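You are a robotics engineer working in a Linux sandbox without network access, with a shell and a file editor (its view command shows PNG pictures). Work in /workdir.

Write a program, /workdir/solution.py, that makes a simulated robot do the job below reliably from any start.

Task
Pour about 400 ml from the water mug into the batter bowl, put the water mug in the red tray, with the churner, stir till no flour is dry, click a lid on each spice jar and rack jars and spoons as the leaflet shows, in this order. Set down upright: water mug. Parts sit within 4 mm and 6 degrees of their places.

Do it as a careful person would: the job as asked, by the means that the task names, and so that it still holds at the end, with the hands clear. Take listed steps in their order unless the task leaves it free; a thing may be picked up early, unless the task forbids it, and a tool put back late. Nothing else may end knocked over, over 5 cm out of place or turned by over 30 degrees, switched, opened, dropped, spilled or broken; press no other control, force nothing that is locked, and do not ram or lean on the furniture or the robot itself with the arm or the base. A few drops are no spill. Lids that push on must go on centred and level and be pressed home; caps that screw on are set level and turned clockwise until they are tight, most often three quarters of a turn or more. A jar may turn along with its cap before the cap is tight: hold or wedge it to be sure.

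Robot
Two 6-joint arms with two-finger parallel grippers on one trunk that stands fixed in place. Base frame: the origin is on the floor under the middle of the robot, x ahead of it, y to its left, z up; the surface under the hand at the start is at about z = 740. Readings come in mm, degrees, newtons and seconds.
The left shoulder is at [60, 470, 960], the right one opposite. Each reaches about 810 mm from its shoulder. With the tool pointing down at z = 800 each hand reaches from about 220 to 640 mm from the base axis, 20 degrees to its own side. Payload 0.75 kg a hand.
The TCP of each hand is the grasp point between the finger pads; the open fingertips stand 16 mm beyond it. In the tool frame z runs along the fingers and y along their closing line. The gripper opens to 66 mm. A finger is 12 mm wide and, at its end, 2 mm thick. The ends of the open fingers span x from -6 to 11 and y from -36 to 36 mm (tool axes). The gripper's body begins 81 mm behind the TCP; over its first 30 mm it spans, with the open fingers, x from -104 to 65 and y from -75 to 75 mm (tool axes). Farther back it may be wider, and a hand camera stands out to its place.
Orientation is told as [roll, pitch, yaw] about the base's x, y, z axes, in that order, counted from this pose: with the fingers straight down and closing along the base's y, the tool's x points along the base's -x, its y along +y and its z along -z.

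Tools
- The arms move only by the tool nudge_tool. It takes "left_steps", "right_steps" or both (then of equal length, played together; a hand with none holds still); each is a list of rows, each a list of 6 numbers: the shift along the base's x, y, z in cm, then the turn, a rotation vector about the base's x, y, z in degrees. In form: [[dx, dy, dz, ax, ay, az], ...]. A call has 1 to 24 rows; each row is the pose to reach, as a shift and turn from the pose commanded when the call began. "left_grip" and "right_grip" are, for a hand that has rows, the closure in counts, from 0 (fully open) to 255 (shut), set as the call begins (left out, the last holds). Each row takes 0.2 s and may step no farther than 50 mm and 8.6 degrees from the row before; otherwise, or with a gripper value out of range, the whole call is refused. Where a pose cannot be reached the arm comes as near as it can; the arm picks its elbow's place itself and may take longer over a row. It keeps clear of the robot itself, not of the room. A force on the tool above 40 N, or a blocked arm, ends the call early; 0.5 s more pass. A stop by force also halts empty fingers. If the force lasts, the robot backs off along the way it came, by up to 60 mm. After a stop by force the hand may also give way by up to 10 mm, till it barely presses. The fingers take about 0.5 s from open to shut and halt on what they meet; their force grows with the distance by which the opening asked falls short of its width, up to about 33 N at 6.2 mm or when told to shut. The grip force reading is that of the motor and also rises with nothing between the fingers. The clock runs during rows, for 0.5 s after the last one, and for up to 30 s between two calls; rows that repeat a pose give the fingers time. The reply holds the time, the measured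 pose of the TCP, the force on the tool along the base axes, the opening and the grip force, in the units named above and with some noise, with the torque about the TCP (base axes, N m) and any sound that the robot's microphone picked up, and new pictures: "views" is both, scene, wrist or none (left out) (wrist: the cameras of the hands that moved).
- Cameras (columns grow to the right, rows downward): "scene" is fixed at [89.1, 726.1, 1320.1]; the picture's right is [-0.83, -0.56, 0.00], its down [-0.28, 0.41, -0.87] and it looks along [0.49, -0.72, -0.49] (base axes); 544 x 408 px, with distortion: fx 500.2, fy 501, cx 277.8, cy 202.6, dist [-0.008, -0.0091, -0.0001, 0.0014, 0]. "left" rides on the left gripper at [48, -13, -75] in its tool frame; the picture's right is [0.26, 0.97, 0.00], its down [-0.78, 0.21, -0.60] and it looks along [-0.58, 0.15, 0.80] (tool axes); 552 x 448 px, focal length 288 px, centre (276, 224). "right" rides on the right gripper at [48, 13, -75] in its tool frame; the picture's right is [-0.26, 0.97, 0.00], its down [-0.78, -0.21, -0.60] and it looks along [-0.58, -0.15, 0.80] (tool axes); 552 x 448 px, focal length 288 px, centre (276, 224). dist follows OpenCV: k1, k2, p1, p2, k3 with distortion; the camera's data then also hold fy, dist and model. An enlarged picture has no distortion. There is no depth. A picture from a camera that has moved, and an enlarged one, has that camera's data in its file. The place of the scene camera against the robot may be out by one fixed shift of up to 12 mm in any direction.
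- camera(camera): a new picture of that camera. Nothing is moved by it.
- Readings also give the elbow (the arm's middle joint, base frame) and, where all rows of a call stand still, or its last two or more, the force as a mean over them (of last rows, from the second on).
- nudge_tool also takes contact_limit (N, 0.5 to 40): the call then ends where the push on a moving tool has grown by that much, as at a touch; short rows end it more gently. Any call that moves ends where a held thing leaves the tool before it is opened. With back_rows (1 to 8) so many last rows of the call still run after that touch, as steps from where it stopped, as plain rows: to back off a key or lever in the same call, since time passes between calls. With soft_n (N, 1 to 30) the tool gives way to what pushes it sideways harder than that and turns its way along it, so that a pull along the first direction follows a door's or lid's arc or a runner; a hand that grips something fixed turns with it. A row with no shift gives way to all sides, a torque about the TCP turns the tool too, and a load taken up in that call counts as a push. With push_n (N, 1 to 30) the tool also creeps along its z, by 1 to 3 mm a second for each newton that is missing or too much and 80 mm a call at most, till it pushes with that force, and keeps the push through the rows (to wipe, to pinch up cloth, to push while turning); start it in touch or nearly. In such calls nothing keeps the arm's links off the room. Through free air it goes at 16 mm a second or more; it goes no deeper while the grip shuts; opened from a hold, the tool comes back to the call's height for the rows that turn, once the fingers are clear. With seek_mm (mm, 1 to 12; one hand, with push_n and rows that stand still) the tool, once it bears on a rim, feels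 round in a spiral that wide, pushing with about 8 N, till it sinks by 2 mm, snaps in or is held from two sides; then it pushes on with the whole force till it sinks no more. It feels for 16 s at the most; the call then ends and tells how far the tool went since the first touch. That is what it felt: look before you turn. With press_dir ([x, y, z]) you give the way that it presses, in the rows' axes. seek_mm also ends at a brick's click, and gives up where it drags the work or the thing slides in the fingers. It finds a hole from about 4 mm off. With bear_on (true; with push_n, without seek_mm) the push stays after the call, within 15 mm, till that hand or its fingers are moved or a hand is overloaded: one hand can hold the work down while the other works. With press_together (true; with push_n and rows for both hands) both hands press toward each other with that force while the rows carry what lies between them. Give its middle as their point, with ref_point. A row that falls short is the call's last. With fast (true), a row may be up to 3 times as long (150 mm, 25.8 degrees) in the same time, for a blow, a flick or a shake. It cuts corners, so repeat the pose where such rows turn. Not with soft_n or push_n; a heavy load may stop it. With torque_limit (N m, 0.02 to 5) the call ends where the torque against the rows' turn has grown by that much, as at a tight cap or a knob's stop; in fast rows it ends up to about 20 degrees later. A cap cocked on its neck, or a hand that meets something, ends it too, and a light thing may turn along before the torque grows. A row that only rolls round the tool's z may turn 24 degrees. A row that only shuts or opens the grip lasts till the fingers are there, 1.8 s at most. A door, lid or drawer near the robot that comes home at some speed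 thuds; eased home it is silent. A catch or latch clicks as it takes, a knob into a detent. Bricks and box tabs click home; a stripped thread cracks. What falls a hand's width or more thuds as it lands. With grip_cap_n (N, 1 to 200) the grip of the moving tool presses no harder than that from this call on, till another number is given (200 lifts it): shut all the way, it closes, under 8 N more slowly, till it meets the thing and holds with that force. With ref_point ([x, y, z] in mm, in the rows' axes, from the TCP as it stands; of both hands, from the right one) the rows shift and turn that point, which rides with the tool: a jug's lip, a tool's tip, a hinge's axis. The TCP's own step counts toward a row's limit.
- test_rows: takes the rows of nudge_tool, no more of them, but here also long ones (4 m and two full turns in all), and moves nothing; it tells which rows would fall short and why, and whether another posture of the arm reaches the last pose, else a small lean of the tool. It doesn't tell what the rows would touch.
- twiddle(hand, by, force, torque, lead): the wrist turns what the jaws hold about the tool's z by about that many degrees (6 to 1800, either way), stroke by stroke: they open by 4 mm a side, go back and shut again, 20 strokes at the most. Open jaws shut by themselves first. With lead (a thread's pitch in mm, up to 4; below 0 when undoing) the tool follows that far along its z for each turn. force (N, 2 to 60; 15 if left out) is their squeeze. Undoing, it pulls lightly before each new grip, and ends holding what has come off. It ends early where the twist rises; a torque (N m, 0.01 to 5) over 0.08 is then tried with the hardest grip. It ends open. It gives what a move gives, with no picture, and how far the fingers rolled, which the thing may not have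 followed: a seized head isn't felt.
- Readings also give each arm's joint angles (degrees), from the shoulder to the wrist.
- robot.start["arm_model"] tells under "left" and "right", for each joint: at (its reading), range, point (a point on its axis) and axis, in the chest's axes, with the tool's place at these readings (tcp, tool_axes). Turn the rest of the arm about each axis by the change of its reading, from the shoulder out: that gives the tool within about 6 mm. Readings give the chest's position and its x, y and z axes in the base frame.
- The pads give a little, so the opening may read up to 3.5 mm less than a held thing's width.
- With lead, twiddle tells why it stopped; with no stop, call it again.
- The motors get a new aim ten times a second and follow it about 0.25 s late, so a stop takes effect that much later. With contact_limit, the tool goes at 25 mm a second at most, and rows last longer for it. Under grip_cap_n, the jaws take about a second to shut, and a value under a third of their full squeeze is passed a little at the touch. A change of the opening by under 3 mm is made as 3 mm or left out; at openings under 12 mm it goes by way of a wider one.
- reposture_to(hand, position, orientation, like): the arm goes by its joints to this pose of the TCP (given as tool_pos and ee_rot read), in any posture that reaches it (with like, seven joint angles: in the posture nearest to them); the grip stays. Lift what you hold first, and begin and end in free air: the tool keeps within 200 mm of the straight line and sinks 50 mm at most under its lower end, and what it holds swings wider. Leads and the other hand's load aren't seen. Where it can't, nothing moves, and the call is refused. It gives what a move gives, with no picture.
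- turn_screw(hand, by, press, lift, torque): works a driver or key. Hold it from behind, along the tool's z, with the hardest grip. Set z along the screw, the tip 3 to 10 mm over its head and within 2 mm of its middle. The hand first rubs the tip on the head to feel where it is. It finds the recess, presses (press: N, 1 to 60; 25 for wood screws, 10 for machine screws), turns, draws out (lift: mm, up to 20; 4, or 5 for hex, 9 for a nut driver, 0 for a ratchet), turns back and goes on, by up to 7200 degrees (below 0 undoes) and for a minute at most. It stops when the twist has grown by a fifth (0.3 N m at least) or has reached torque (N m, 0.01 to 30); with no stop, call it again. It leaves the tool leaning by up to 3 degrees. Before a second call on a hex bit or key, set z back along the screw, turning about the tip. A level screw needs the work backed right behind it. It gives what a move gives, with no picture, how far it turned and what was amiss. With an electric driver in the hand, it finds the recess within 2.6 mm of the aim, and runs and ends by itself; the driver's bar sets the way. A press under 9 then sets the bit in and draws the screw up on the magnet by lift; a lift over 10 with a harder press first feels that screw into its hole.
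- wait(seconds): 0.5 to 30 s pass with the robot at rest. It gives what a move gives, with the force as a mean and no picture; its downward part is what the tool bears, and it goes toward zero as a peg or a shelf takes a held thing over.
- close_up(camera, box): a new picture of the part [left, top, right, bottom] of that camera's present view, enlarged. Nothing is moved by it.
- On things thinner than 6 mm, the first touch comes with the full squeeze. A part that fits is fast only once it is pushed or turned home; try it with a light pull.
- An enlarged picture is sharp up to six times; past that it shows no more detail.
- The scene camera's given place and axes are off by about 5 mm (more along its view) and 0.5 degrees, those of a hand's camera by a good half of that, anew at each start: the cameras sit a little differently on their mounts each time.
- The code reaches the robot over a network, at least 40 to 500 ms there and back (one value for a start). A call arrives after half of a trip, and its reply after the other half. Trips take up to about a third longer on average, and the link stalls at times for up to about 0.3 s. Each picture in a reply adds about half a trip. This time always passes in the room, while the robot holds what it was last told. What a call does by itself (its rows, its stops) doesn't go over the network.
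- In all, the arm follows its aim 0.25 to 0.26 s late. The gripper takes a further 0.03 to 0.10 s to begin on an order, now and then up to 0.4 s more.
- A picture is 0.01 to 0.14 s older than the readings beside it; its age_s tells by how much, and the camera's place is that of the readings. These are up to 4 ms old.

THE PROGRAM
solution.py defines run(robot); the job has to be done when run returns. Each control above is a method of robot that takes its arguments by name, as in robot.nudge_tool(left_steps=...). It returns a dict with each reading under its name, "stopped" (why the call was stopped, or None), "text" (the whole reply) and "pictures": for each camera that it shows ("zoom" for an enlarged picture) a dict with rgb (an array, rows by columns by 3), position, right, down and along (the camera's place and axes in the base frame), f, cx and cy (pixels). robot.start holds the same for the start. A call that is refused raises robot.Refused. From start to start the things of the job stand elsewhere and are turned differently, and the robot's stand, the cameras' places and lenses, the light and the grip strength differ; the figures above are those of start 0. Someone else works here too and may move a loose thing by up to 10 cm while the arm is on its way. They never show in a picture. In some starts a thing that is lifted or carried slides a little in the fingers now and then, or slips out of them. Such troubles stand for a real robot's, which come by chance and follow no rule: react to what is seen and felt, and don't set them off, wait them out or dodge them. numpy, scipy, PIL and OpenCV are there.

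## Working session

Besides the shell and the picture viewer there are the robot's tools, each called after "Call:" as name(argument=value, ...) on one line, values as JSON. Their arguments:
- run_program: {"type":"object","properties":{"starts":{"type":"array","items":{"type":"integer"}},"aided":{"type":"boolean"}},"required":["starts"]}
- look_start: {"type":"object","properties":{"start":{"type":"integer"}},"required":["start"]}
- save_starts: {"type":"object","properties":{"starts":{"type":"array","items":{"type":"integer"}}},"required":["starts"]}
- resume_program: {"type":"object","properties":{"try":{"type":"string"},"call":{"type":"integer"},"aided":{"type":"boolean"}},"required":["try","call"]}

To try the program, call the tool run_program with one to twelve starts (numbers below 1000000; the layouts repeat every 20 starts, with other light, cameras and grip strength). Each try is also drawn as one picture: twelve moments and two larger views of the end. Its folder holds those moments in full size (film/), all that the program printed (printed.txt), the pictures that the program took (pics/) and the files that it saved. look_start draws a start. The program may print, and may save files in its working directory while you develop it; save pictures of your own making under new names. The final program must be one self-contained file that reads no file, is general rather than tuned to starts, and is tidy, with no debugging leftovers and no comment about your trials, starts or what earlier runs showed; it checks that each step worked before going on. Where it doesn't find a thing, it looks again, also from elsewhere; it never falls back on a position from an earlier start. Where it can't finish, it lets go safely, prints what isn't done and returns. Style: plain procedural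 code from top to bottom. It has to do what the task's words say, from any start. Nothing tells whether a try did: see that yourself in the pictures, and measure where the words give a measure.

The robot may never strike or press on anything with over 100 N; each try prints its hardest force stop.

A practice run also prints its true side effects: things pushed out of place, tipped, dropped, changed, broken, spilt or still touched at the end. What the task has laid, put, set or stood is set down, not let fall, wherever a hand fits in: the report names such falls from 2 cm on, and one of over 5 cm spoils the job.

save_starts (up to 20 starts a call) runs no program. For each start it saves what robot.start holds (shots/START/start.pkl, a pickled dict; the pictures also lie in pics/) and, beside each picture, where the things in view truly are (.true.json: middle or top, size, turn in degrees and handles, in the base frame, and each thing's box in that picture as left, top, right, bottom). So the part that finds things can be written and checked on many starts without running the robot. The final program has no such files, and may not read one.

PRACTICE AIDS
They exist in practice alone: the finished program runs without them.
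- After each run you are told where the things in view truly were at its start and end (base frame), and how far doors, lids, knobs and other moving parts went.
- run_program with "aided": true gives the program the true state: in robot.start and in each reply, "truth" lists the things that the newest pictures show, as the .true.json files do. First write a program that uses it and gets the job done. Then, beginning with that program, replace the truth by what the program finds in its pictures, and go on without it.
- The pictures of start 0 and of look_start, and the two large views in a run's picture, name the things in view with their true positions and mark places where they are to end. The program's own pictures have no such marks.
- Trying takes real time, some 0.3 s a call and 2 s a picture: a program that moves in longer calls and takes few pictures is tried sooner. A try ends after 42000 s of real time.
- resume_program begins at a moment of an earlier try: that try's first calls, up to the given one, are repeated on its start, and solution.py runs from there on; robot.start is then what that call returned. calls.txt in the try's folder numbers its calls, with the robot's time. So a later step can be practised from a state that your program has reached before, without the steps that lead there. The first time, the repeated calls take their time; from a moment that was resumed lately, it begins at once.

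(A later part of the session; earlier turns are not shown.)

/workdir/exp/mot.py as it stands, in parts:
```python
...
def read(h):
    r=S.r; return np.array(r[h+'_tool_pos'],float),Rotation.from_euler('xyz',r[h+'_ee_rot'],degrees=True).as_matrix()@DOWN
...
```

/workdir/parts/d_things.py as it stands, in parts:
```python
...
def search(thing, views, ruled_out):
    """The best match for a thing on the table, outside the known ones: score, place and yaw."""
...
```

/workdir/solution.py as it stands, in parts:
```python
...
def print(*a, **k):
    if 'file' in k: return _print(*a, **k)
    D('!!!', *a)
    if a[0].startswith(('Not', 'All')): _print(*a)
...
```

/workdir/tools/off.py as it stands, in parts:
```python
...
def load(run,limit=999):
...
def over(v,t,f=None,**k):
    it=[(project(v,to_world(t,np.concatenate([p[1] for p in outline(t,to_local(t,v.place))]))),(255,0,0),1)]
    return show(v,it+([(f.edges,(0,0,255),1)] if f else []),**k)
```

View /workdir/view/m.png

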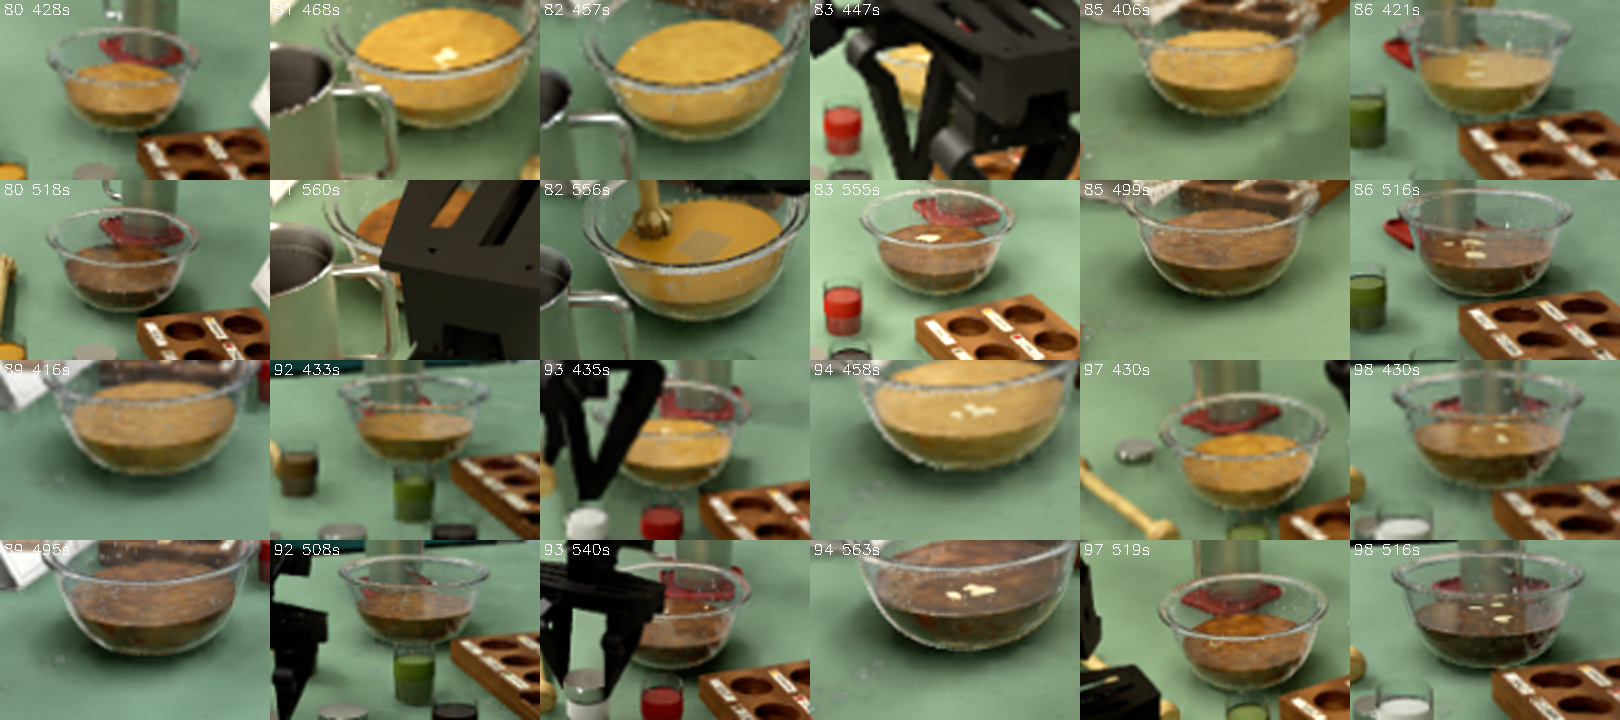

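```bash
cd /workdir && cp -r parts old9
cat > /tmp/t1.py <<'E'
import pickle,sys,glob,re,numpy as np
for f in sorted(glob.glob('/workdir/runs/026_start*')):
    st,log=pickle.load(open(f+'/log.pkl','rb'))
    T=[(r['t'],len(k.get('left_steps',k.get('right_steps',[]))),bool(r.get('pictures')),n) for n,k,r in log if r and 't' in r]
    ex=[b[0]-a[0]-0.2*b[1]-0.5 for a,b in zip(T,T[1:]) if b[3]=='nudge_tool' and not b[2]]
    px=[b[0]-a[0]-0.2*b[1]-0.5 for a,b in zip(T,T[1:]) if b[3]=='nudge_tool' and b[2]]
    txt=open(f+'/dbg.txt').read(); after=txt[txt.index('===== close'):]
    g=re.findall(r'GRIP (\w+)',after); cpu=re.findall(r'cpu ([\d.]+)',after)
    print(f[-2:],'lat med %.2f mean %.2f pic %.2f'%(np.median(ex),np.mean(ex),np.median(px)),'lids',g.count('lid'),'spoon',g.count('spoon'),'jars',len(g)-g.count('lid')-g.count('spoon'),'left',len(re.findall(r'GRIP .* l tilt',after)),'push',after.count('PUSH'),'trouble',after.count('While'),'cpu',round(float(cpu[-1])-float(cpu[0])))
E
python /tmp/t1.py; python - <<'E'
import pickle,numpy as np
st,log=pickle.load(open('/workdir/runs/026_start61/log.pkl','rb'))
import re
t0=None; out=[]
for i,(n,k,r) in enumerate(log):
    if r and 't' in r:
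        if 369<=r['t']<=426 or 656<=r['t']<=693:
            h='l' if 'left_steps' in k else 'r'; s=k.get('left_steps',k.get('right_steps',[[0]*6]))
            out.append('%d%s n%d %dmm%s%s'%(i+1,h,len(s),np.linalg.norm(s[-1][:3])*10,' P' if r.get('pictures') else '',' G' if any('grip' in x for x in k) else ''))
print(' | '.join(out))
E
```

```text
60 lat med 0.20 mean 0.32 pic 0.20 lids 8 spoon 2 jars 7 left 3 push 6 trouble 2 cpu 30
61 lat med 0.10 mean 0.21 pic 0.10 lids 6 spoon 2 jars 6 left 0 push 0 trouble 0 cpu 16
62 lat med 0.10 mean 0.18 pic 0.10 lids 7 spoon 7 jars 8 left 2 push 2 trouble 5 cpu 25
63 lat med 0.10 mean 0.23 pic 0.10 lids 7 spoon 4 jars 9 left 3 push 2 trouble 3 cpu 28
66 lat med 0.30 mean 0.39 pic 0.20 lids 6 spoon 2 jars 8 left 2 push 4 trouble 0 cpu 25
69 lat med 0.20 mean 0.36 pic 0.20 lids 6 spoon 2 jars 7 left 0 push 3 trouble 0 cpu 21
71 lat med 0.20 mean 0.28 pic 0.10 lids 6 spoon 3 jars 8 left 3 push 4 trouble 0 cpu 26
72 lat med 0.10 mean 0.22 pic 0.10 lids 6 spoon 4 jars 8 left 1 push 3 trouble 2 cpu 24
75 lat med 0.10 mean 0.23 pic 0.10 lids 6 spoon 3 jars 8 left 3 push 1 trouble 2 cpu 20
77 lat med 0.20 mean 0.28 pic 0.10 lids 6 spoon 2 jars 6 left 1 push 2 trouble 0 cpu 21
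78 lat med 0.10 mean 0.19 pic 0.10 lids 6 spoon 5 jars 6 left 1 push 2 trouble 3 cpu 23
79 lat med 0.50 mean 0.61 pic 0.50 lids 6 spoon 2 jars 7 left 1 push 1 trouble 0 cpu 18
197r n4 59mm | 198r n4 0mm G | 199r n3 13mm | 200r n8 131mm | 201r n4 38mm | 202r n1 0mm P | 203r n5 50mm | 204r n1 0mm P | 205r n5 34mm | 206r n2 6mm | 207r n2 0mm | 208r n4 0mm G | 209r n5 47mm | 210r n1 0mm P | 211r n6 77mm | 212r n8 132mm | 213r n1 0mm P | 214r n1 0mm P | 215r n5 66mm | 216r n3 14mm | 217r n2 7mm | 218r n2 1mm | 219r n3 15mm | 220r n2 5mm | 221r n2 2mm | 222r n6 3mm | 223r n6 3mm | 224r n6 2mm | 225r n6 10mm | 226r n4 0mm G | 227r n7 71mm | 228r n3 9mm | 229r n1 0mm P | 230r n4 0mm G | 231r n4 48mm | 232r n4 23mm | 233r n2 3mm | 234r n2 2mm | 235r n2 1mm | 236r n6 6mm | 237r n6 6mm | 238r n4 51mm | 398r n1 0mm P | 399r n4 0mm G | 400r n11 191mm | 401r n1 0mm P | 402r n4 24mm | 403r n5 61mm | 404r n1 0mm P | 405r n5 32mm | 406r n4 0mm G | 407r n5 48mm | 408r n8 121mm | 409r n1 0mm P | 410r n1 0mm P | 411r n6 87mm | 412r n3 16mm | 413r n2 7mm | 414r n2 19mm | 415r n2 1mm | 416r n3 30mm | 417r n2 18mm | 418r n2 2mm | 419r n2 2mm | 420r n2 0mm | 421r n4 0mm G | 422r n7 71mm | 423r n3 13mm | 424r n3 0mm | 425r n1 0mm P
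```

```bash
cd /workdir && sed -n '1,/^def make_view/p' parts/c_view.py | head -75; sed -n '1,215p' parts/d_things.py
```

```text
# ---------------------------------------------------------------- pictures

# Colours as log(R/G), log(B/G) and log(G), each less the table's, then the spread in brightness.
COLOURS = {
    'turmeric': (0.47, -1.13, -0.1, 0.5), 'chilli': (1.1, -0.13, -0.93, 0.5), 'mustard': (0.35, 0.05, -1.1, 0.45),
    'salt': (0.17, 0.15, 0.28, 0.2), 'cumin': (0.37, -0.23, -0.48, 0.35), 'coriander': (0.07, -0.45, -0.27, 0.4),
    'steel': (0.19, 0.11, -0.1, 0.7), 'china': (0.19, 0.16, 0.0, 0.5), 'teak': (0.59, -0.45, -0.75, 0.7),
    'mug': (0.19, 0.10, -0.8, 0.5), 'flour': (0.22, -0.04, 0.22, 0.3), 'wood': (0.54, -0.31, -0.45, 0.6),
    'rim': (0.19, 0.11, -0.3, 1.3), 'red': (1.28, -0.17, -1.1, 0.5), 'table': (0.0, 0.0, -0.1, 0.9),
}
GLINT = (0.19, 0.12, 0.3)
SPICES = ('turmeric', 'chilli', 'mustard', 'salt', 'cumin', 'coriander')
SEARCH_AREA = np.array([[180.0, -740.0], [850.0, 620.0]])
FINGER = np.array([[x, y, z] for z, half, inner, outer in ((16, 6, 0, 2), (-25, 13, 0, 18), (-62, 24, 1, 32))
                   for x in (-half, half) for y in (inner, outer)], float)


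def camera_pose(view, errors=None):
    """Place and axes of a hand camera, its mounting error included."""
    arm = state.arms[view.hand]
    errors = arm.errors if errors is None else errors
    point, axes = tool_pose(view.hand, view.q, errors)
    return point + axes @ (arm.mount[0] + errors[11:14]), axes @ arm.mount[1] @ turn(errors[14:17])


def project(view, points):
    seen = (points - view.place) @ view.axes
    return seen[..., :2] / np.maximum(seen[..., 2:], 1) * view.f + view.centre


def back_project(view, pixels, height):
    rays = np.c_[(pixels - view.centre) / view.f, np.ones(len(pixels))] @ view.axes.T
    return view.place + rays * ((TABLE + height - view.place[2]) / np.minimum(rays[:, 2], -0.05))[:, None]


def sample(image, pixels):
    grid = np.clip(pixels - 0.5, -10, 5000).astype(np.float32).reshape(len(pixels), -1, 2)
    values = cv2.remap(image, grid, None, cv2.INTER_LINEAR, borderMode=cv2.BORDER_CONSTANT)
    return values.reshape(pixels.shape[:-1] + image.shape[2:])


def hide(view, points, margin):
    """Leave the outline of these points out of a view's usable part."""
    hull = cv2.convexHull(np.clip(project(view, points), -5000, 5000).astype(np.int32))
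    cv2.fillConvexPoly(view.free, hull, 0)
    cv2.polylines(view.free, [hull], True, 0, 2 * margin)


def finger_points(gap, side):
    return (FINGER + [0, gap / 2, 0]) * [1, side, 1]


def blank_view(hand, q, lens):
    """A hand camera's view without its picture; `free` marks the pixels that fingers and load leave."""
    arm = state.arms[hand]
    view = Record(hand=hand, q=q, f=lens['f'], centre=np.array([lens['cx'], lens['cy']]), sightings=[])
    view.place, view.axes = camera_pose(view)
    view.free = np.pad(np.ones(np.array(lens['rgb'].shape[:2]) - 6, np.float32), 3)
    point, axes = tool_pose(hand, q)
    for side in (-1, 1):
        hide(view, point + finger_points(arm.gap, side) @ axes.T, 10)
    view.past_fingers = view.free.copy()
    for part in BULK[arm.load.kind] if arm.load else ():
        hide(view, point + to_world(arm.grasp, part_points(*part)) @ axes.T, 8)
    return view


def shows(view, points):
    return (sample(view.free, project(view, points)) > 0.99) & ((points - view.place) @ view.axes[:, 2] > 30)


def make_view(hand, picture):

# ------------------------------------------------------------------ things
# A thing's frame has its origin under its middle. Its x runs along a handle or
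# a shaft; the rack's x runs toward the spoon slots and its y toward the back.
# The leaflet's origin is at the middle of its front edge, with x toward the back.

LID_RADIUS, LID_HEIGHT = 23.95, 14.5
JAR_RADIUS, JAR_HEIGHT = 21.0, 58.0
SPICE_RADIUS, SPICE_HEIGHT = 19.0, 42.7
CAPPED_HEIGHT = 61.0
MUG_RIM, MUG_HEIGHT = 42.3, 129.0
MUG_HANDLE = np.array([(50.0, 113), (56, 113), (62, 112), (69, 108), (73, 99), (73, 85), (73, 72), (73, 59)])  # x and height
BOWL_RIM, BOWL_HEIGHT = 92.0, 81.0
RACK_TOP, RACK_FLOOR = 28.0, 14.0
TRAY_FLOOR = 5.0
SHAFT_HEIGHT = 15.5
LEAFLET_HALF, LEAFLET_HEIGHT, LEAFLET_LEAN = 215.0, 275.0, 0.42
HOLES = {name: np.array([-119.0 + 64 * (n % 3), 40.0 - 68 * (n // 3)]) for n, name in enumerate(SPICES)}
LABEL = np.array([26.4, 6.1, 0])
SLOTS = (np.array([74.5, 0.0]), np.array([128.0, 0.0]))
CHURNER_ENDS = {-1: ((-114, 9), (-104, 15.5)), 1: ((114, 13), (111, 15.5))}  # rings: x and radius
SPOON_RIM = np.array([[-59, 0, 13.5], [-56, 11, 14.3], [-46.5, 19, 14.3], [-35, 22.5, 14.3], [-24, 23, 14.2], [-12, 20, 15.5],
                      [-2, 14, 18], [10, 10.7, 22.5], [25, 8.8, 26.7], [40, 7.7, 30], [54, 6.7, 33.3], [60, 0, 34]])

# Patches that make up the look of each kind from above: weight, colour (None: the thing's own),
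# height, a core box (x from, x to, half width) and the range of distances from that box.
PATCHES = {
    'leaflet': [(1, 'china', 2, 2, 16, LEAFLET_HALF, 0, 1), (-1, 'china', 2, -14, -3, LEAFLET_HALF, 0, 1)],
    'rack': [(1, 'teak', 25, -155, 155, 68, 0, 1), (-1, 'teak', 25, -159, 159, 72, 6, 18)],
    'tray': [(1, 'red', 3, -30, 30, 30, 0, 20), (-1, 'red', 3, -30, 30, 30, 28, 38)],
    'bowl': [(0.6, 'flour', 14, 0, 0, 0, 0, 42), (-0.3, 'flour', 14, 0, 0, 0, 60, 75),
             (-0.8, 'table', 80, 0, 0, 0, 87, 92), (0.8, 'table', 80, 0, 0, 0, 95, 100)],
    'mug': [(1, 'mug', 128, 0, 0, 0, 0, 37), (-1, 'mug', 128, 0, 0, 0, 46, 54)],
    'churner': [(0.8, 'wood', 15, -80, 80, 0, 0, 6), (-0.8, 'wood', 15, -100, 100, 0, 20, 26)]
    + [patch for x in (-99, 99) for patch in ((-0.3, 'table', 15, x, x, 0, 0, 14), (0.3, 'table', 15, x, x, 0, 19, 24))],
    'jar': [(1, None, 34, 0, 0, 0, 0, 17), (-1, None, 34, 0, 0, 0, 33, 41)],
    'spoon': [(0.5, 'china', 12, -30, -25, 0, 0, 19), (0.5, 'china', 26, 12, 50, 0, 0, 5),
              (-0.5, 'china', 12, -34, -25, 0, 27, 33), (-0.5, 'china', 26, 20, 52, 0, 13, 19)],
}
for kind, top in (('lid', LID_HEIGHT), ('capped', CAPPED_HEIGHT)):
    PATCHES[kind] = [(1, 'steel', top, 0, 0, 0, 0, 21), (-1, 'steel', top, 0, 0, 0, 27, 33),
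                     (-0.2, 'table', top, 0, 0, 0, 0, 21), (0.2, 'table', top, 0, 0, 0, 27, 33)]
SEARCH_TURNS = {'leaflet': np.arange(-24, 25, 1.5), 'rack': np.arange(-120, -59, 2), 'tray': np.arange(0, 90, 6),
                'churner': np.arange(0, 180, 2), 'spoon': np.arange(0, 360, 5)}
# Room that each kind takes up: core box (x from, x to, y from, y to), margin round it, height.
BULK = {
    'rack': [(-159, 47, -72, 72, 0, RACK_TOP), (47, 159, -72, 72, 0, 20)],
    'tray': [(-44, 44, -44, 44, 14, 10)], 'bowl': [(0, 0, 0, 0, BOWL_RIM, BOWL_HEIGHT)],
    'mug': [(0, 0, 0, 0, MUG_RIM, MUG_HEIGHT), (0, 76, 0, 0, 6, 121)],
    'churner': [(-105, 105, 0, 0, 9, 25), (-99, -99, 0, 0, 16, 31), (92, 99, 0, 0, 16, 31)],
    'jar': [(0, 0, 0, 0, JAR_RADIUS, JAR_HEIGHT)], 'capped': [(0, 0, 0, 0, LID_RADIUS, CAPPED_HEIGHT)],
    'lid': [(0, 0, 0, 0, LID_RADIUS, LID_HEIGHT)],
    'spoon': [(-36, -24, 0, 0, 23, 18), (0, 52, 0, 0, 8, 36)],
}
EDGE_NOISE = {'lid': 0.3, 'capped': 0.4, 'rack': 0.4, 'mug': 0.6, 'jar': 0.7, 'spoon': 0.9, 'tray': 1.2, 'churner': 1.2}
# Blur moves all edges of a thing out or in together, so that part of a misfit counts little.
BLUR_SHARE = 0.8
CELL = 2.5


def to_world(thing, points):
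    return thing.origin + np.asarray(points, float) @ thing.axes.T


def to_local(thing, points):
    return (points - thing.origin) @ thing.axes


def yaw_of(thing):
    return heading(thing.axes[:, 0])


def things_of(kind):
    return [thing for thing in state.things if thing.kind == kind]


def the(name):
    return next(thing for thing in state.things if thing.name == name)


def known_things(*but):
    return [thing for thing in state.things if thing.status == 'known' and not any(thing is other for other in but)]


def posed(thing, origin, axes):
    """A stand-in for a thing in another pose."""
    return Record(**{**vars(thing), 'origin': origin, 'axes': axes})


def part_points(x0, x1, y0, y1, margin, top):
    around = np.array([direction(angle) for angle in range(0, 360, 45)])
    return np.concatenate([np.array([x, y, z]) + margin * around for x in np.linspace(x0, x1, 1 + int((x1 - x0) / 30 + 0.9))
                           for y in np.linspace(y0, y1, 1 + int((y1 - y0) / 30 + 0.9)) for z in (0, top)])


def bulk_points(thing):
    """Points on the foot and the top of a thing, in its frame."""
    return np.concatenate([part_points(*part) for part in BULK[thing.kind]])


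def box_distance(x, y, x0, x1, y0, y1):
    return np.hypot(x - np.clip(x, x0, x1), y - np.clip(y, y0, y1))


def side_distance(thing, points):
    """Distance of points from a thing as seen from above."""
    local = to_local(thing, points)
    return np.min([box_distance(local[..., 0], local[..., 1], *part[:4]) - part[4] for part in BULK[thing.kind]], 0)


def plan_view(views, colour, height):
    """How much each table cell looks like a colour at this height, over all views."""
    grid = table_grid(CELL) + height * UP
    total, seen = np.zeros(grid.shape[:2]), np.zeros(grid.shape[:2])
    for view in views:
        pixels, rays = project(view, grid), view.place - grid
        weight = sample(view.free, pixels) * np.clip(2.5 * unit(rays)[..., 2] - 1, 0, 1)
        total += weight * sample(likeness(view.colour, colour), pixels)
        seen += weight
    return total / (seen + 0.1)


def search(thing, views, ruled_out):
    """The best match for a thing on the table, outside the known ones: score, place and yaw."""
    grid = table_grid(CELL)
    room = np.ones(grid.shape[:2], bool)
    for place in ruled_out:
        room &= length(grid - at(place, 0)) > 30
    if state.leaflet:
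        local = to_local(state.leaflet, grid)
        room &= (local[..., 0] < -10) | (abs(local[..., 1]) > LEAFLET_HALF + 10)
    for other in known_things():
        if other is not thing.support and other.support is not thing:
            room &= side_distance(other, grid) > 8
    patches = PATCHES[thing.kind]
    maps = {key: plan_view(views, key[0] or thing.name, key[1]) for key in {patch[1:3] for patch in patches}}
    reach = max(max(-patch[3], patch[4]) + patch[5] + patch[7] for patch in patches)
    x, y = np.mgrid[-reach // CELL:1 - -reach // CELL, -reach // CELL:1 - -reach // CELL] * CELL
    best = (-9, None, 0)
    for yaw in SEARCH_TURNS.get(thing.kind, [0]):
        u, v, _ = np.tensordot(rot_z(-yaw), [x, y, 0 * x], 1)
        kernels = dict.fromkeys(maps, 0)
        for weight, colour, height, x0, x1, half, inner, outer in patches:
            gap = box_distance(u, v, x0, x1, -half, half)
            patch = (gap >= inner) & (gap <= outer)
            kernels[colour, height] = kernels[colour, height] + weight * patch / patch.sum()
        score = room * sum(cv2.filter2D(maps[key], -1, kernels[key], borderType=cv2.BORDER_CONSTANT) for key in maps)
        cell = np.unravel_index(score.argmax(), score.shape)
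        if score[cell] > best[0]:
            best = (score[cell], grid[cell], yaw)
    return best


# ---------------------------------------------------------------- outlines
# An outline is a list of pieces: colour inside, points, their tangents and outward directions.

def arc(colour, radius, height, angles, centre=(0, 0)):
    out = np.array([direction(angle) for angle in angles])
    return colour, np.r_[centre, height] + radius * out, np.cross(UP, out), out


def line(colour, start, end, out, count):
    start, end = np.array(start, float), np.array(end, float)
    points = np.linspace(start, end, count + 2)[1:-1]
    return colour, points, np.tile(unit(end - start), (count, 1)), np.tile(np.array(out, float), (count, 1))


def rod(colour, start, end, radius, eye, count):
    """Both sides of a round bar as seen from the eye."""
    start, end = np.array(start, float), np.array(end, float)
    along = unit(end - start)
    toward = eye - start - along * ((eye - start) @ along)
    sine = min(radius / length(toward), 0.9)
    outs = [sine * unit(toward) + s * np.sqrt(1 - sine ** 2) * np.cross(along, unit(toward)) for s in (1, -1)]
    return [line(colour, start + radius * out, end + radius * out, out, count) for out in outs]


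def round_end(colour, rings, end, eye):
    """The tip of a turned shaft that lies along x, as seen from the eye."""
    points = np.array([(x, radius * np.cos(a), SHAFT_HEIGHT + radius * np.sin(a))
                       for x, radius in rings for a in np.radians(np.arange(0, 360, 5))])
    ray = unit(points.mean(0) - eye)
    aside = unit(np.cross(ray, (end, 0, 0)))
    outs = np.array([np.cos(a) * np.cross(aside, ray) + np.sin(a) * aside for a in np.radians(np.linspace(-45, 45, 7))])
    return colour, points[(points @ outs.T).argmax(0)], np.cross(ray, outs), outs


def outline(thing, eye):
    """The edges of a thing that show from the eye, all in the thing's frame."""
    around = np.arange(0, 360, 12)
    if thing.kind == 'lid':
        return [arc('steel', LID_RADIUS, LID_HEIGHT, around)]
    if thing.kind == 'bowl':
        return [arc(None, BOWL_RIM, BOWL_HEIGHT, around)]
    if thing.kind == 'capped':
        return [arc('steel', LID_RADIUS, CAPPED_HEIGHT, around)]
    if thing.kind == 'jar':
        if np.hypot(eye[0], eye[1]) < 0.3 * (eye[2] - SPICE_HEIGHT):
            return [arc(thing.name, SPICE_RADIUS, SPICE_HEIGHT, around)]
        return [arc(thing.name, SPICE_RADIUS, SPICE_HEIGHT, heading(eye) + np.linspace(105, 255, 16))] \
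            + rod(thing.name, (0, 0, 24), (0, 0, 38), JAR_RADIUS, eye, 4)
    if thing.kind == 'mug':
        return [arc('rim', MUG_RIM, MUG_HEIGHT, np.arange(20, 341, 8))] + rod(None, (48, 0, 113), (68, 0, 112), 5.5, eye, 4)
    if thing.kind == 'tray':
        return [line('red', rot_z(a) @ (58, -40, 9), rot_z(a) @ (58, 40, 9), direction(a), 7) for a in range(0, 360, 90)]
    if thing.kind == 'churner':
        return rod('wood', (-84, 0, SHAFT_HEIGHT), (76, 0, SHAFT_HEIGHT), 7.5, eye, 12) \
            + [round_end('wood', rings, end, eye) for end, rings in CHURNER_ENDS.items()]
    if thing.kind == 'spoon':
        corners = np.r_[SPOON_RIM, SPOON_RIM[-2::-1] * [1, -1, 1]]
        return [line('china', a, b, unit(np.cross(UP, b - a)), 2) for a, b in zip(corners, corners[1:])]
    pieces = [line('teak', (-159, 72, RACK_TOP), (47, 72, RACK_TOP), (0, 1, 0), 14)]
    if eye[0] > -159:
        pieces.append(line('teak', (-158.5, -72, RACK_TOP), (-158.5, 72, RACK_TOP), (-1, 0, 0), 10))
    for x, y in HOLES.values():
```

```bash
cd /workdir && sed -n '215,466p' parts/d_things.py
```

```text
    for x, y in HOLES.values():
        a, b, c, d = np.array([x, y - 33, RACK_TOP]) + np.array([[-1, -1, 0], [1, -1, 0], [1, 1, 0], [-1, 1, 0]]) * LABEL
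        pieces += [line('pale', a, b, (0, -1, 0), 5), line('pale', b, c, (1, 0, 0), 3),
                   line('pale', c, d, (0, 1, 0), 5), line('pale', d, a, (-1, 0, 0), 3)]
    return pieces


def trace(view, colour, points, tangents, outs, reach):
    """Look for an edge across each point of an outline: its pixel, the normal, and whether it was found."""
    pixels = project(view, points)
    normals = unit(project(view, points + 0.2 * tangents) - pixels)[:, ::-1] * [1, -1]
    normals *= np.sign(((project(view, points + 0.2 * outs) - pixels) * normals).sum(1))[:, None]
    steps = np.arange(-reach - 3, reach + 3.01, 0.5)
    across = pixels[:, None] + steps[:, None] * normals[:, None]
    rgb = sample(view.rgb, across)
    contrast = np.pad(length(rgb[:, 2:] - rgb[:, :-2]), ((0, 0), (1, 1)))
    if colour:
        colours = sample(view.colour, across)
        inside = colours[..., 2] / 1.6 if colour == 'pale' else likeness(colours, colour)
        drop = inside[:, 2:-10] - inside[:, 10:-2]
    else:
        drop = contrast[:, 6:-6] / 25
    index = np.arange(len(points))
    peak = (drop * (1 - 0.4 * (steps[6:-6] / reach) ** 2)).argmax(1)
    found = drop[index, peak] > 0.2
    window = peak[:, None] + np.arange(3, 10)
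    peak = window[index, contrast[index[:, None], window].argmax(1)]
    before, top, after = (contrast[index, peak + k] for k in (-1, 0, 1))
    offset = steps[peak] + 0.5 * np.clip(0.5 * (before - after) / np.minimum(before - 2 * top + after, -1e-6), -1, 1)
    edges = pixels + offset[:, None] * normals
    return edges, normals, found & (sample(view.free, edges) > 0.99)


def edge_misfit(view, points, edges, normals):
    """Pixels from projected points to their edges, and how that changes as each point moves."""
    seen = (points - view.place) @ view.axes
    slope = np.c_[normals, -(normals * seen[:, :2]).sum(1) / seen[:, 2]] * view.f / seen[:, 2:]
    return ((project(view, points) - edges) * normals).sum(1), slope @ view.axes.T


def shows_past(view, vessel, points):
    """Which points a jar or the mug leaves in sight."""
    radius, top = BULK[vessel.kind][0][4:]
    rays = view.place - points
    nearest = ((vessel.origin - points) * rays)[..., :2].sum(-1) / np.maximum((rays[..., :2] ** 2).sum(-1), 1)
    over_top = (vessel.origin[2] + top - points[..., 2]) / np.maximum(rays[..., 2], 1)
    passing = points + np.clip(nearest, 0, np.maximum(over_top, 0))[..., None] * rays - vessel.origin
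    return (over_top <= 0) | (length(passing[..., :2]) > radius + 2)


def in_sight(view, thing, points):
    """Which points of a thing show in a view, with no jar or mug in front of them."""
    shown = shows(view, points)
    for other in known_things():
        if other.kind in ('jar', 'capped', 'mug') and other.number != thing.number:
            shown &= shows_past(view, other, points)
    return shown


def sight(view, thing, spread, reaches=(8, 4, 2.5), pivot=np.zeros(3)):
    """Fit a thing's outline to one view. It may shift (mm) along its axes and turn about a pivot by about `spread`."""
    fit = Record(origin=thing.origin, axes=thing.axes, thing=thing)
    change = np.zeros(6)
    prior = np.maximum(np.array(spread, float), 1e-3) ** -2
    for reach in reaches:
        pieces = outline(thing, to_local(fit, view.place))
        local = np.concatenate([piece[1] for piece in pieces])
        shown = in_sight(view, thing, to_world(fit, local))
        if shown.sum() < 10:
            return None
        traced = [trace(view, colour, to_world(fit, p), t @ fit.axes.T, o @ fit.axes.T, reach if colour else min(reach, 3))
                  for colour, p, t, o in pieces]
        edges, normals, found = (np.concatenate(part) for part in zip(*traced))
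        found &= shown
        for _ in range(3):
            misfit, slope = edge_misfit(view, to_world(fit, local), edges, normals)
            slope = slope @ fit.axes
            rows = np.c_[slope, np.radians(np.cross(local - pivot, slope))]
            weighted = rows.T * found / (1 + (3 * misfit / reach) ** 2)
            change = change - np.linalg.solve(weighted @ rows + np.diag(prior), weighted @ misfit + prior * change)
            fit.axes = thing.axes @ turn(change[3:])
            fit.origin = to_world(thing, pivot + change[:3]) - fit.axes @ pivot
    good = found & (abs(misfit) < 0.6 + 2 * EDGE_NOISE[thing.kind])
    fit.local, fit.edges, fit.normals = local[good], edges[good], normals[good]
    fit.shown, fit.match = shown.mean(), good.sum() / shown.sum()
    return fit


def convincing(fit):
    """The rack's labels repeat, so it has to match closely, but little of it need show."""
    match, share = {'rack': (0.85, 0.15), 'tray': (0.6, 0.3)}.get(fit and fit.thing.kind, (0.6, 0.45))
    return fit is not None and fit.match > match and fit.shown * fit.match > share


def loosen(thing, shift, yaw):
    """Forget where a thing is to within this much."""
    index = 34 + 3 * thing.number + np.arange(3)
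    state.spread[index, index] += np.array([shift, shift, yaw]) ** 2


def absorb(views):
    """Refine the arms' errors and the things' places by the sightings in these views."""
    prior = np.linalg.inv(state.spread)
    moved = np.zeros(len(prior))
    jitter = np.diag(np.array([0.4] * 3 + [np.radians(0.08)] * 3) ** -2)
    for width in (8, 4, 2, 1.2):
        information, pull = prior.copy(), prior @ moved
        for view in views:
            rows, misfits, weights = [], [], []
            for fit in view.sightings:
                points = to_world(fit.thing, fit.local)
                misfit, slope = edge_misfit(view, points, fit.edges, fit.normals)
                row = np.zeros((len(points), 6 + len(prior)))
                row[:, :6] = -np.c_[slope, np.cross(points - view.place, slope)]
                row[:, 40 + 3 * fit.thing.number:][:, :3] = \
                    np.c_[slope[:, :2], np.radians(np.cross(points - fit.thing.origin, slope)[:, 2])]
                noise = EDGE_NOISE[fit.thing.kind]
                misfit -= BLUR_SHARE * misfit.mean()
                rows.append(row - BLUR_SHARE * row.mean(0))
                misfits.append(misfit)
                weights.append(0.3 / noise ** 2 / (1 + (misfit / (width * 2 * noise)) ** 2))
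            if not rows:
                continue
            rows = np.concatenate(rows)
            rows[:, 6:][:, error_slice(view.hand)] = rows[:, :6] @ camera_slopes(view)
            weighted = rows.T * np.concatenate(weights)
            square, push = weighted @ rows, weighted @ np.concatenate(misfits)
            share = square[6:, :6] @ np.linalg.inv(square[:6, :6] + jitter)
            information += square[6:, 6:] - share @ square[:6, 6:]
            pull += push[6:] - share @ push[:6]
        step = -np.linalg.solve(information, pull)
        moved += step
        adjust_errors(step, views)
        for thing, (x, y, yaw) in zip(state.things, step[34:].reshape(-1, 3)):
            thing.origin, thing.axes = thing.origin + [x, y, 0], rot_z(yaw) @ thing.axes
    state.spread = np.linalg.inv(information)


def list_things():
    """Each thing is 'lost' till its place is 'known'; it may then be 'held', and a lid on its jar is 'used'."""
    names = [(kind, kind) for kind in ('rack', 'tray', 'bowl', 'mug', 'churner')] + [('jar', name) for name in SPICES] \
        + [('spoon', 'spoon %d' % n) for n in (1, 2)] + [('lid', 'lid %d' % n) for n in range(1, 7)]
    state.things = [Record(number=number, kind=kind, name=name, origin=at((0, 0), 0), axes=np.eye(3),
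                           status='lost', support=None, home=None, snapped=False) for number, (kind, name) in enumerate(names)]


def sightings_of(thing, views, shift):
    fits = [sight(view, thing, (shift, shift, shift / 2, 0, 0, shift / 2)) for view in views
            if thing.kind != 'bowl' and unit(view.place - thing.origin)[2] > 0.5]
    return [fit for fit in fits if convincing(fit)]


def match_rim(views, origin, reach, step):
    """Search near a place for the faint rim of the glass bowl: how clearly it shows, and where the bowl stands."""
    shifts = np.arange(-reach, reach + 0.1, step)
    places = origin + np.stack(np.meshgrid(shifts, shifts, [0]), -1).reshape(-1, 1, 3)
    outs = np.array([direction(angle) for angle in range(0, 360, 3)])
    total, count = 0, 20
    for view in views:
        rings = [places + (BOWL_RIM + out) * outs + (BOWL_HEIGHT - 2) * UP for out in (-0.7, 1.3, 3, 5)]
        rim, edge, near, far = (sample(view.rgb, project(view, ring)) for ring in rings)
        shown = shows(view, rings[1])
        total = total + ((np.minimum(length(rim - edge), 14) - np.minimum(length(near - far), 14)) * shown).sum(1)
        count = count + shown.sum(1)
    return (total / count).max(), places[(total / count).argmax(), 0]


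def head_first(churner, views):
    """The churner's axes with x toward its head, the end that is fluted."""
    roughness = {}
    for end in (1, -1):
        patch = to_world(churner, [[(end * x, y, 26) for y in np.linspace(-9, 9, 19)] for x in (96, 100, 104)])
        looks = [sample(view.colour, project(view, patch))[..., 2].mean(0) for view in views
                 if shows(view, patch).all() and unit(view.place - patch[1, 9])[2] > 0.7]
        roughness[end] = np.mean([abs(np.diff(look[::2], 2)).mean() for look in looks] or [np.nan])
    return churner.axes @ rot_z(180 if roughness[-1] > roughness[1] else 0)


def handle_first(mug, views):
    """The mug's axes with x toward its handle: a bar that differs from what lies on both its sides."""
    yaws = np.arange(0, 360, 3)
    points = mug.origin + MUG_HANDLE[:, :1] * np.array([direction(yaw) for yaw in yaws])[:, None] + MUG_HANDLE[:, 1:] * UP
    total, count = np.zeros(len(yaws)), 12
    for view in views:
        if unit(view.place - mug.origin)[2] > 0.5:
            aside = 10 * unit(np.cross(np.gradient(points, axis=1), points - view.place))
            bar, left, right = (sample(view.colour, project(view, points + k * aside)) * [3, 3, 1] for k in (0, 1, -1))
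            to_left, to_right, between = np.minimum(length(np.array([bar - left, bar - right, left - right])), 0.6)
            shown = shows(view, points + aside) & shows(view, points - aside) & shows_past(view, mug, points)
            total, count = total + ((np.minimum(to_left, to_right) - between / 2) * shown).sum(1), count + shown.sum(1)
    return rot_z(yaws[(total / count).argmax()])


def guesses(thing, views):
    """Places and axes that a lost thing may have. Jars hide much of a rack that is in use."""
    ruled_out, in_use = [], thing.kind == 'rack' and thing.home
    if in_use:
        yield thing.origin, thing.axes
    for _ in range(3):
        score, place, yaw = search(thing, views, ruled_out)
        if score < (0.1 if in_use else 0.22):
            return
        ruled_out.append(place)
        yield place, rot_z(yaw)


def place_things(views):
    """Search the views for all lost things. Gives those that were found."""
    lost = [thing for thing in state.things if thing.status == 'lost']
    for thing in lost:
        if thing.kind == 'spoon' and thing.home:
            thing.support = the('rack')
        if thing.kind == 'bowl' and thing.home:
            clarity, place = match_rim([view for view in views if unit(view.place - thing.origin)[2] > 0.7][:3]
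                                       or views[:1], thing.origin, 110, 2)
            if clarity > 1.8:
                thing.origin, thing.status = place, 'known'
                continue
        for place, axes in guesses(thing, views):
            trial = posed(thing, place, axes)
            if thing.support and side_distance(thing.support, place) < 0:
                trial.origin = at(place, RACK_FLOOR if thing.support.kind == 'rack' else TRAY_FLOOR)
            else:
                trial.support = None
            if thing.kind == 'mug':
                trial.axes = handle_first(trial, views)
            if thing.kind == 'bowl' or sightings_of(trial, views, 8):
                thing.origin, thing.support, thing.status = trial.origin, trial.support, 'known'
                thing.axes = head_first(trial, views) if thing.kind == 'churner' else trial.axes
                break
    return [thing for thing in lost if thing.status == 'known']


def find_leaflet(views):
    state.leaflet = None
    score, place, yaw = search(Record(kind='leaflet', support=None), views, [])
    if score > 0.3:
        state.leaflet = Record(origin=place, axes=rot_z(yaw))


def calibrate(views):
    """Find all things in the survey and fit the arms' errors and the places to it."""
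    calibrate_roughly(views)
    for _ in range(2):
        list_things()
        find_leaflet(views)
        place_things(views)
        for shift in (8, 2):
            state.spread = np.diag(np.r_[np.tile(ERROR_SPREAD, 2), np.full(3 * len(state.things), 20)] ** 2)
            for view in views:
                view.sightings = [fit for thing in known_things() for fit in sightings_of(thing, [view], shift)]
            absorb(views)
```

```bash
cd /workdir && cat > /tmp/t2.py <<'E'
import pickle,sys,glob,re,numpy as np
for f in sorted(glob.glob('/workdir/runs/02[1367]_start*')):
    L=open(f+'/dbg.txt').read().split('\n'); log=None
    for i,l in enumerate(L):
        m=re.search(r'\[(\d+)\] !!! While trying to (.*?): the (.*?) (is not where it was|has moved)',l)
        if m and m.group(3)!='churner':
            log=log or pickle.load(open(f+'/log.pkl','rb'))[1]
            c=int(m.group(1)); w=m.group(3).split()[0]
            seq=[]
            for j in range(max(0,c-25),c):
                n,k,r=log[j]
                if r and r.get('pictures') and 'left_tool_pos' in r and r.get('truth'):
                    h=list(r['pictures'])[0]; p=np.array(r[h+'_tool_pos'])
                    T=[t for t in r['truth'] if w in t['name'] and 'centre' in t]
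                    if T:
                        t=min(T,key=lambda t:np.linalg.norm(t['centre']-p)); seq.append('%d(%d,%d)d%d'%(j+1,*t['centre'][:2],np.linalg.norm(t['centre']-p)))
            print(f[14:17],f[-2:],c,m.group(2)[:18],'|',m.group(3),'|',' '.join(seq[-4:]))
E
python /tmp/t2.py | cut -c1-190 | head -50
python - <<'E'
import glob,re
for f in sorted(glob.glob('/workdir/runs/026_start*/dbg.txt')):
    t=open(f).read(); print(f[23:25],[ (x, t.count('bear %d '%x)) for x in (7,13,18,12,20,27,33)],'probes',t.count('probe True'),t.count('probe False'))
E
```

```text
021 33 185 close the salt jar | lid 6 | 170(292,16)d362 174(292,16)d325 183(292,16)d97 185(314,112)d104
021 33 858 rack spoon 1 | spoon 1 | 842(623,-256)d99 847(707,-430)d94 850(707,-430)d46
021 33 882 rack spoon 1 | spoon 1 | 864(695,-415)d270 866(623,-256)d265 870(695,-415)d94 872(695,-415)d42
021 35 433 rack the turmeric  | rack | 423(579,-86)d345 426(579,-86)d333 433(579,-86)d208
021 36 647 rack spoon 1 | spoon 1 | 636(629,-362)d156 640(653,-544)d94 642(653,-544)d46
021 37 380 close the turmeric | lid 5 | 363(527,-471)d171 378(527,-471)d244 380(527,-471)d228
021 37 657 rack spoon 1 | spoon 1 | 642(612,-249)d99 648(720,-440)d93 651(720,-440)d42
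021 37 677 rack spoon 1 | spoon 1 | 664(706,-450)d273 666(612,-249)d270 669(706,-450)d91 672(706,-450)d43
021 37 697 rack spoon 1 | spoon 1 | 683(696,-467)d271 685(696,-467)d274 689(696,-467)d90 693(696,-467)d40
023 40 386 draw the rack near | rack | 363(688,-177)d297 378(688,-177)d116 381(688,-177)d73
023 40 673 rack spoon 1 | spoon 1 | 662(662,-268)d128 666(662,-268)d127 669(662,-268)d52
023 42 81 stir the batter | bowl | 64(630,55)d255 68(630,55)d183 71(630,55)d172 80(630,55)d103
023 43 3809 rack spoon 2 | spoon 2 | 3806(605,-343)d158 3809(561,-401)d65
023 43 4039 rack spoon 1 | spoon 1 | 4025(606,-246)d125 4030(606,-246)d154 4033(606,-246)d44
023 44 506 rack the chilli ja | chilli | 503(379,-293)d112 506(379,-293)d167
023 46 117 close the chilli j | lid 5 | 105(461,-44)d359 109(461,-44)d298 115(362,-32)d98 117(328,41)d86
023 46 340 draw the rack near | rack | 317(669,-143)d301 332(669,-143)d118 335(669,-143)d71
023 48 519 rack the chilli ja | chilli | 519(335,160)d116
023 51 367 draw the rack near | rack | 345(630,-90)d216 358(630,-90)d119 361(630,-90)d71
023 51 389 draw the rack near | rack | 376(631,-85)d287 378(631,-85)d283 381(631,-85)d116 385(631,-85)d71
023 51 405 draw the rack near | rack | 397(632,-83)d281 399(632,-83)d280 402(632,-83)d118 405(603,-136)d87
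023 57 496 rack the mustard j | mustard | 494(407,-451)d115 496(407,-451)d168
023 57 615 rack the mustard j | mustard | 613(383,-454)d113 615(383,-454)d169
023 57 782 rack spoon 2 | rack | 769(615,-174)d301 773(615,-174)d287 780(615,-174)d194 782(615,-174)d261
026 63 210 close the salt jar | lid 2 | 192(488,118)d91 208(305,-225)d137 210(305,-225)d107
026 63 722 rack the cumin jar | rack | 
026 72 726 rack the cumin jar | rack | 
027 80 230 close the turmeric | turmeric | 211(459,-82)d374 219(459,-82)d361 226(459,-82)d153 230(459,-82)d210
60 [(7, 6), (13, 6), (18, 5), (12, 2), (20, 1), (27, 0), (33, 0)] probes 12 6
61 [(7, 6), (13, 5), (18, 5), (12, 4), (20, 1), (27, 0), (33, 0)] probes 12 2
62 [(7, 6), (13, 6), (18, 4), (12, 3), (20, 2), (27, 0), (33, 0)] probes 12 5
63 [(7, 6), (13, 6), (18, 6), (12, 6), (20, 2), (27, 0), (33, 0)] probes 15 18
66 [(7, 6), (13, 6), (18, 5), (12, 4), (20, 2), (27, 0), (33, 0)] probes 12 7
69 [(7, 6), (13, 5), (18, 3), (12, 3), (20, 1), (27, 0), (33, 0)] probes 12 0
71 [(7, 6), (13, 6), (18, 6), (12, 3), (20, 2), (27, 0), (33, 0)] probes 12 3
72 [(7, 6), (13, 3), (18, 3), (12, 3), (20, 2), (27, 0), (33, 0)] probes 14 20
75 [(7, 6), (13, 6), (18, 5), (12, 5), (20, 2), (27, 0), (33, 0)] probes 12 2
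77 [(7, 6), (13, 6), (18, 4), (12, 3), (20, 2), (27, 0), (33, 0)] probes 12 9
78 [(7, 6), (13, 6), (18, 5), (12, 5), (20, 2), (27, 0), (33, 0)] probes 12 8
79 [(7, 6), (13, 5), (18, 3), (12, 3), (20, 0), (27, 0), (33, 0)] probes 12 7
```

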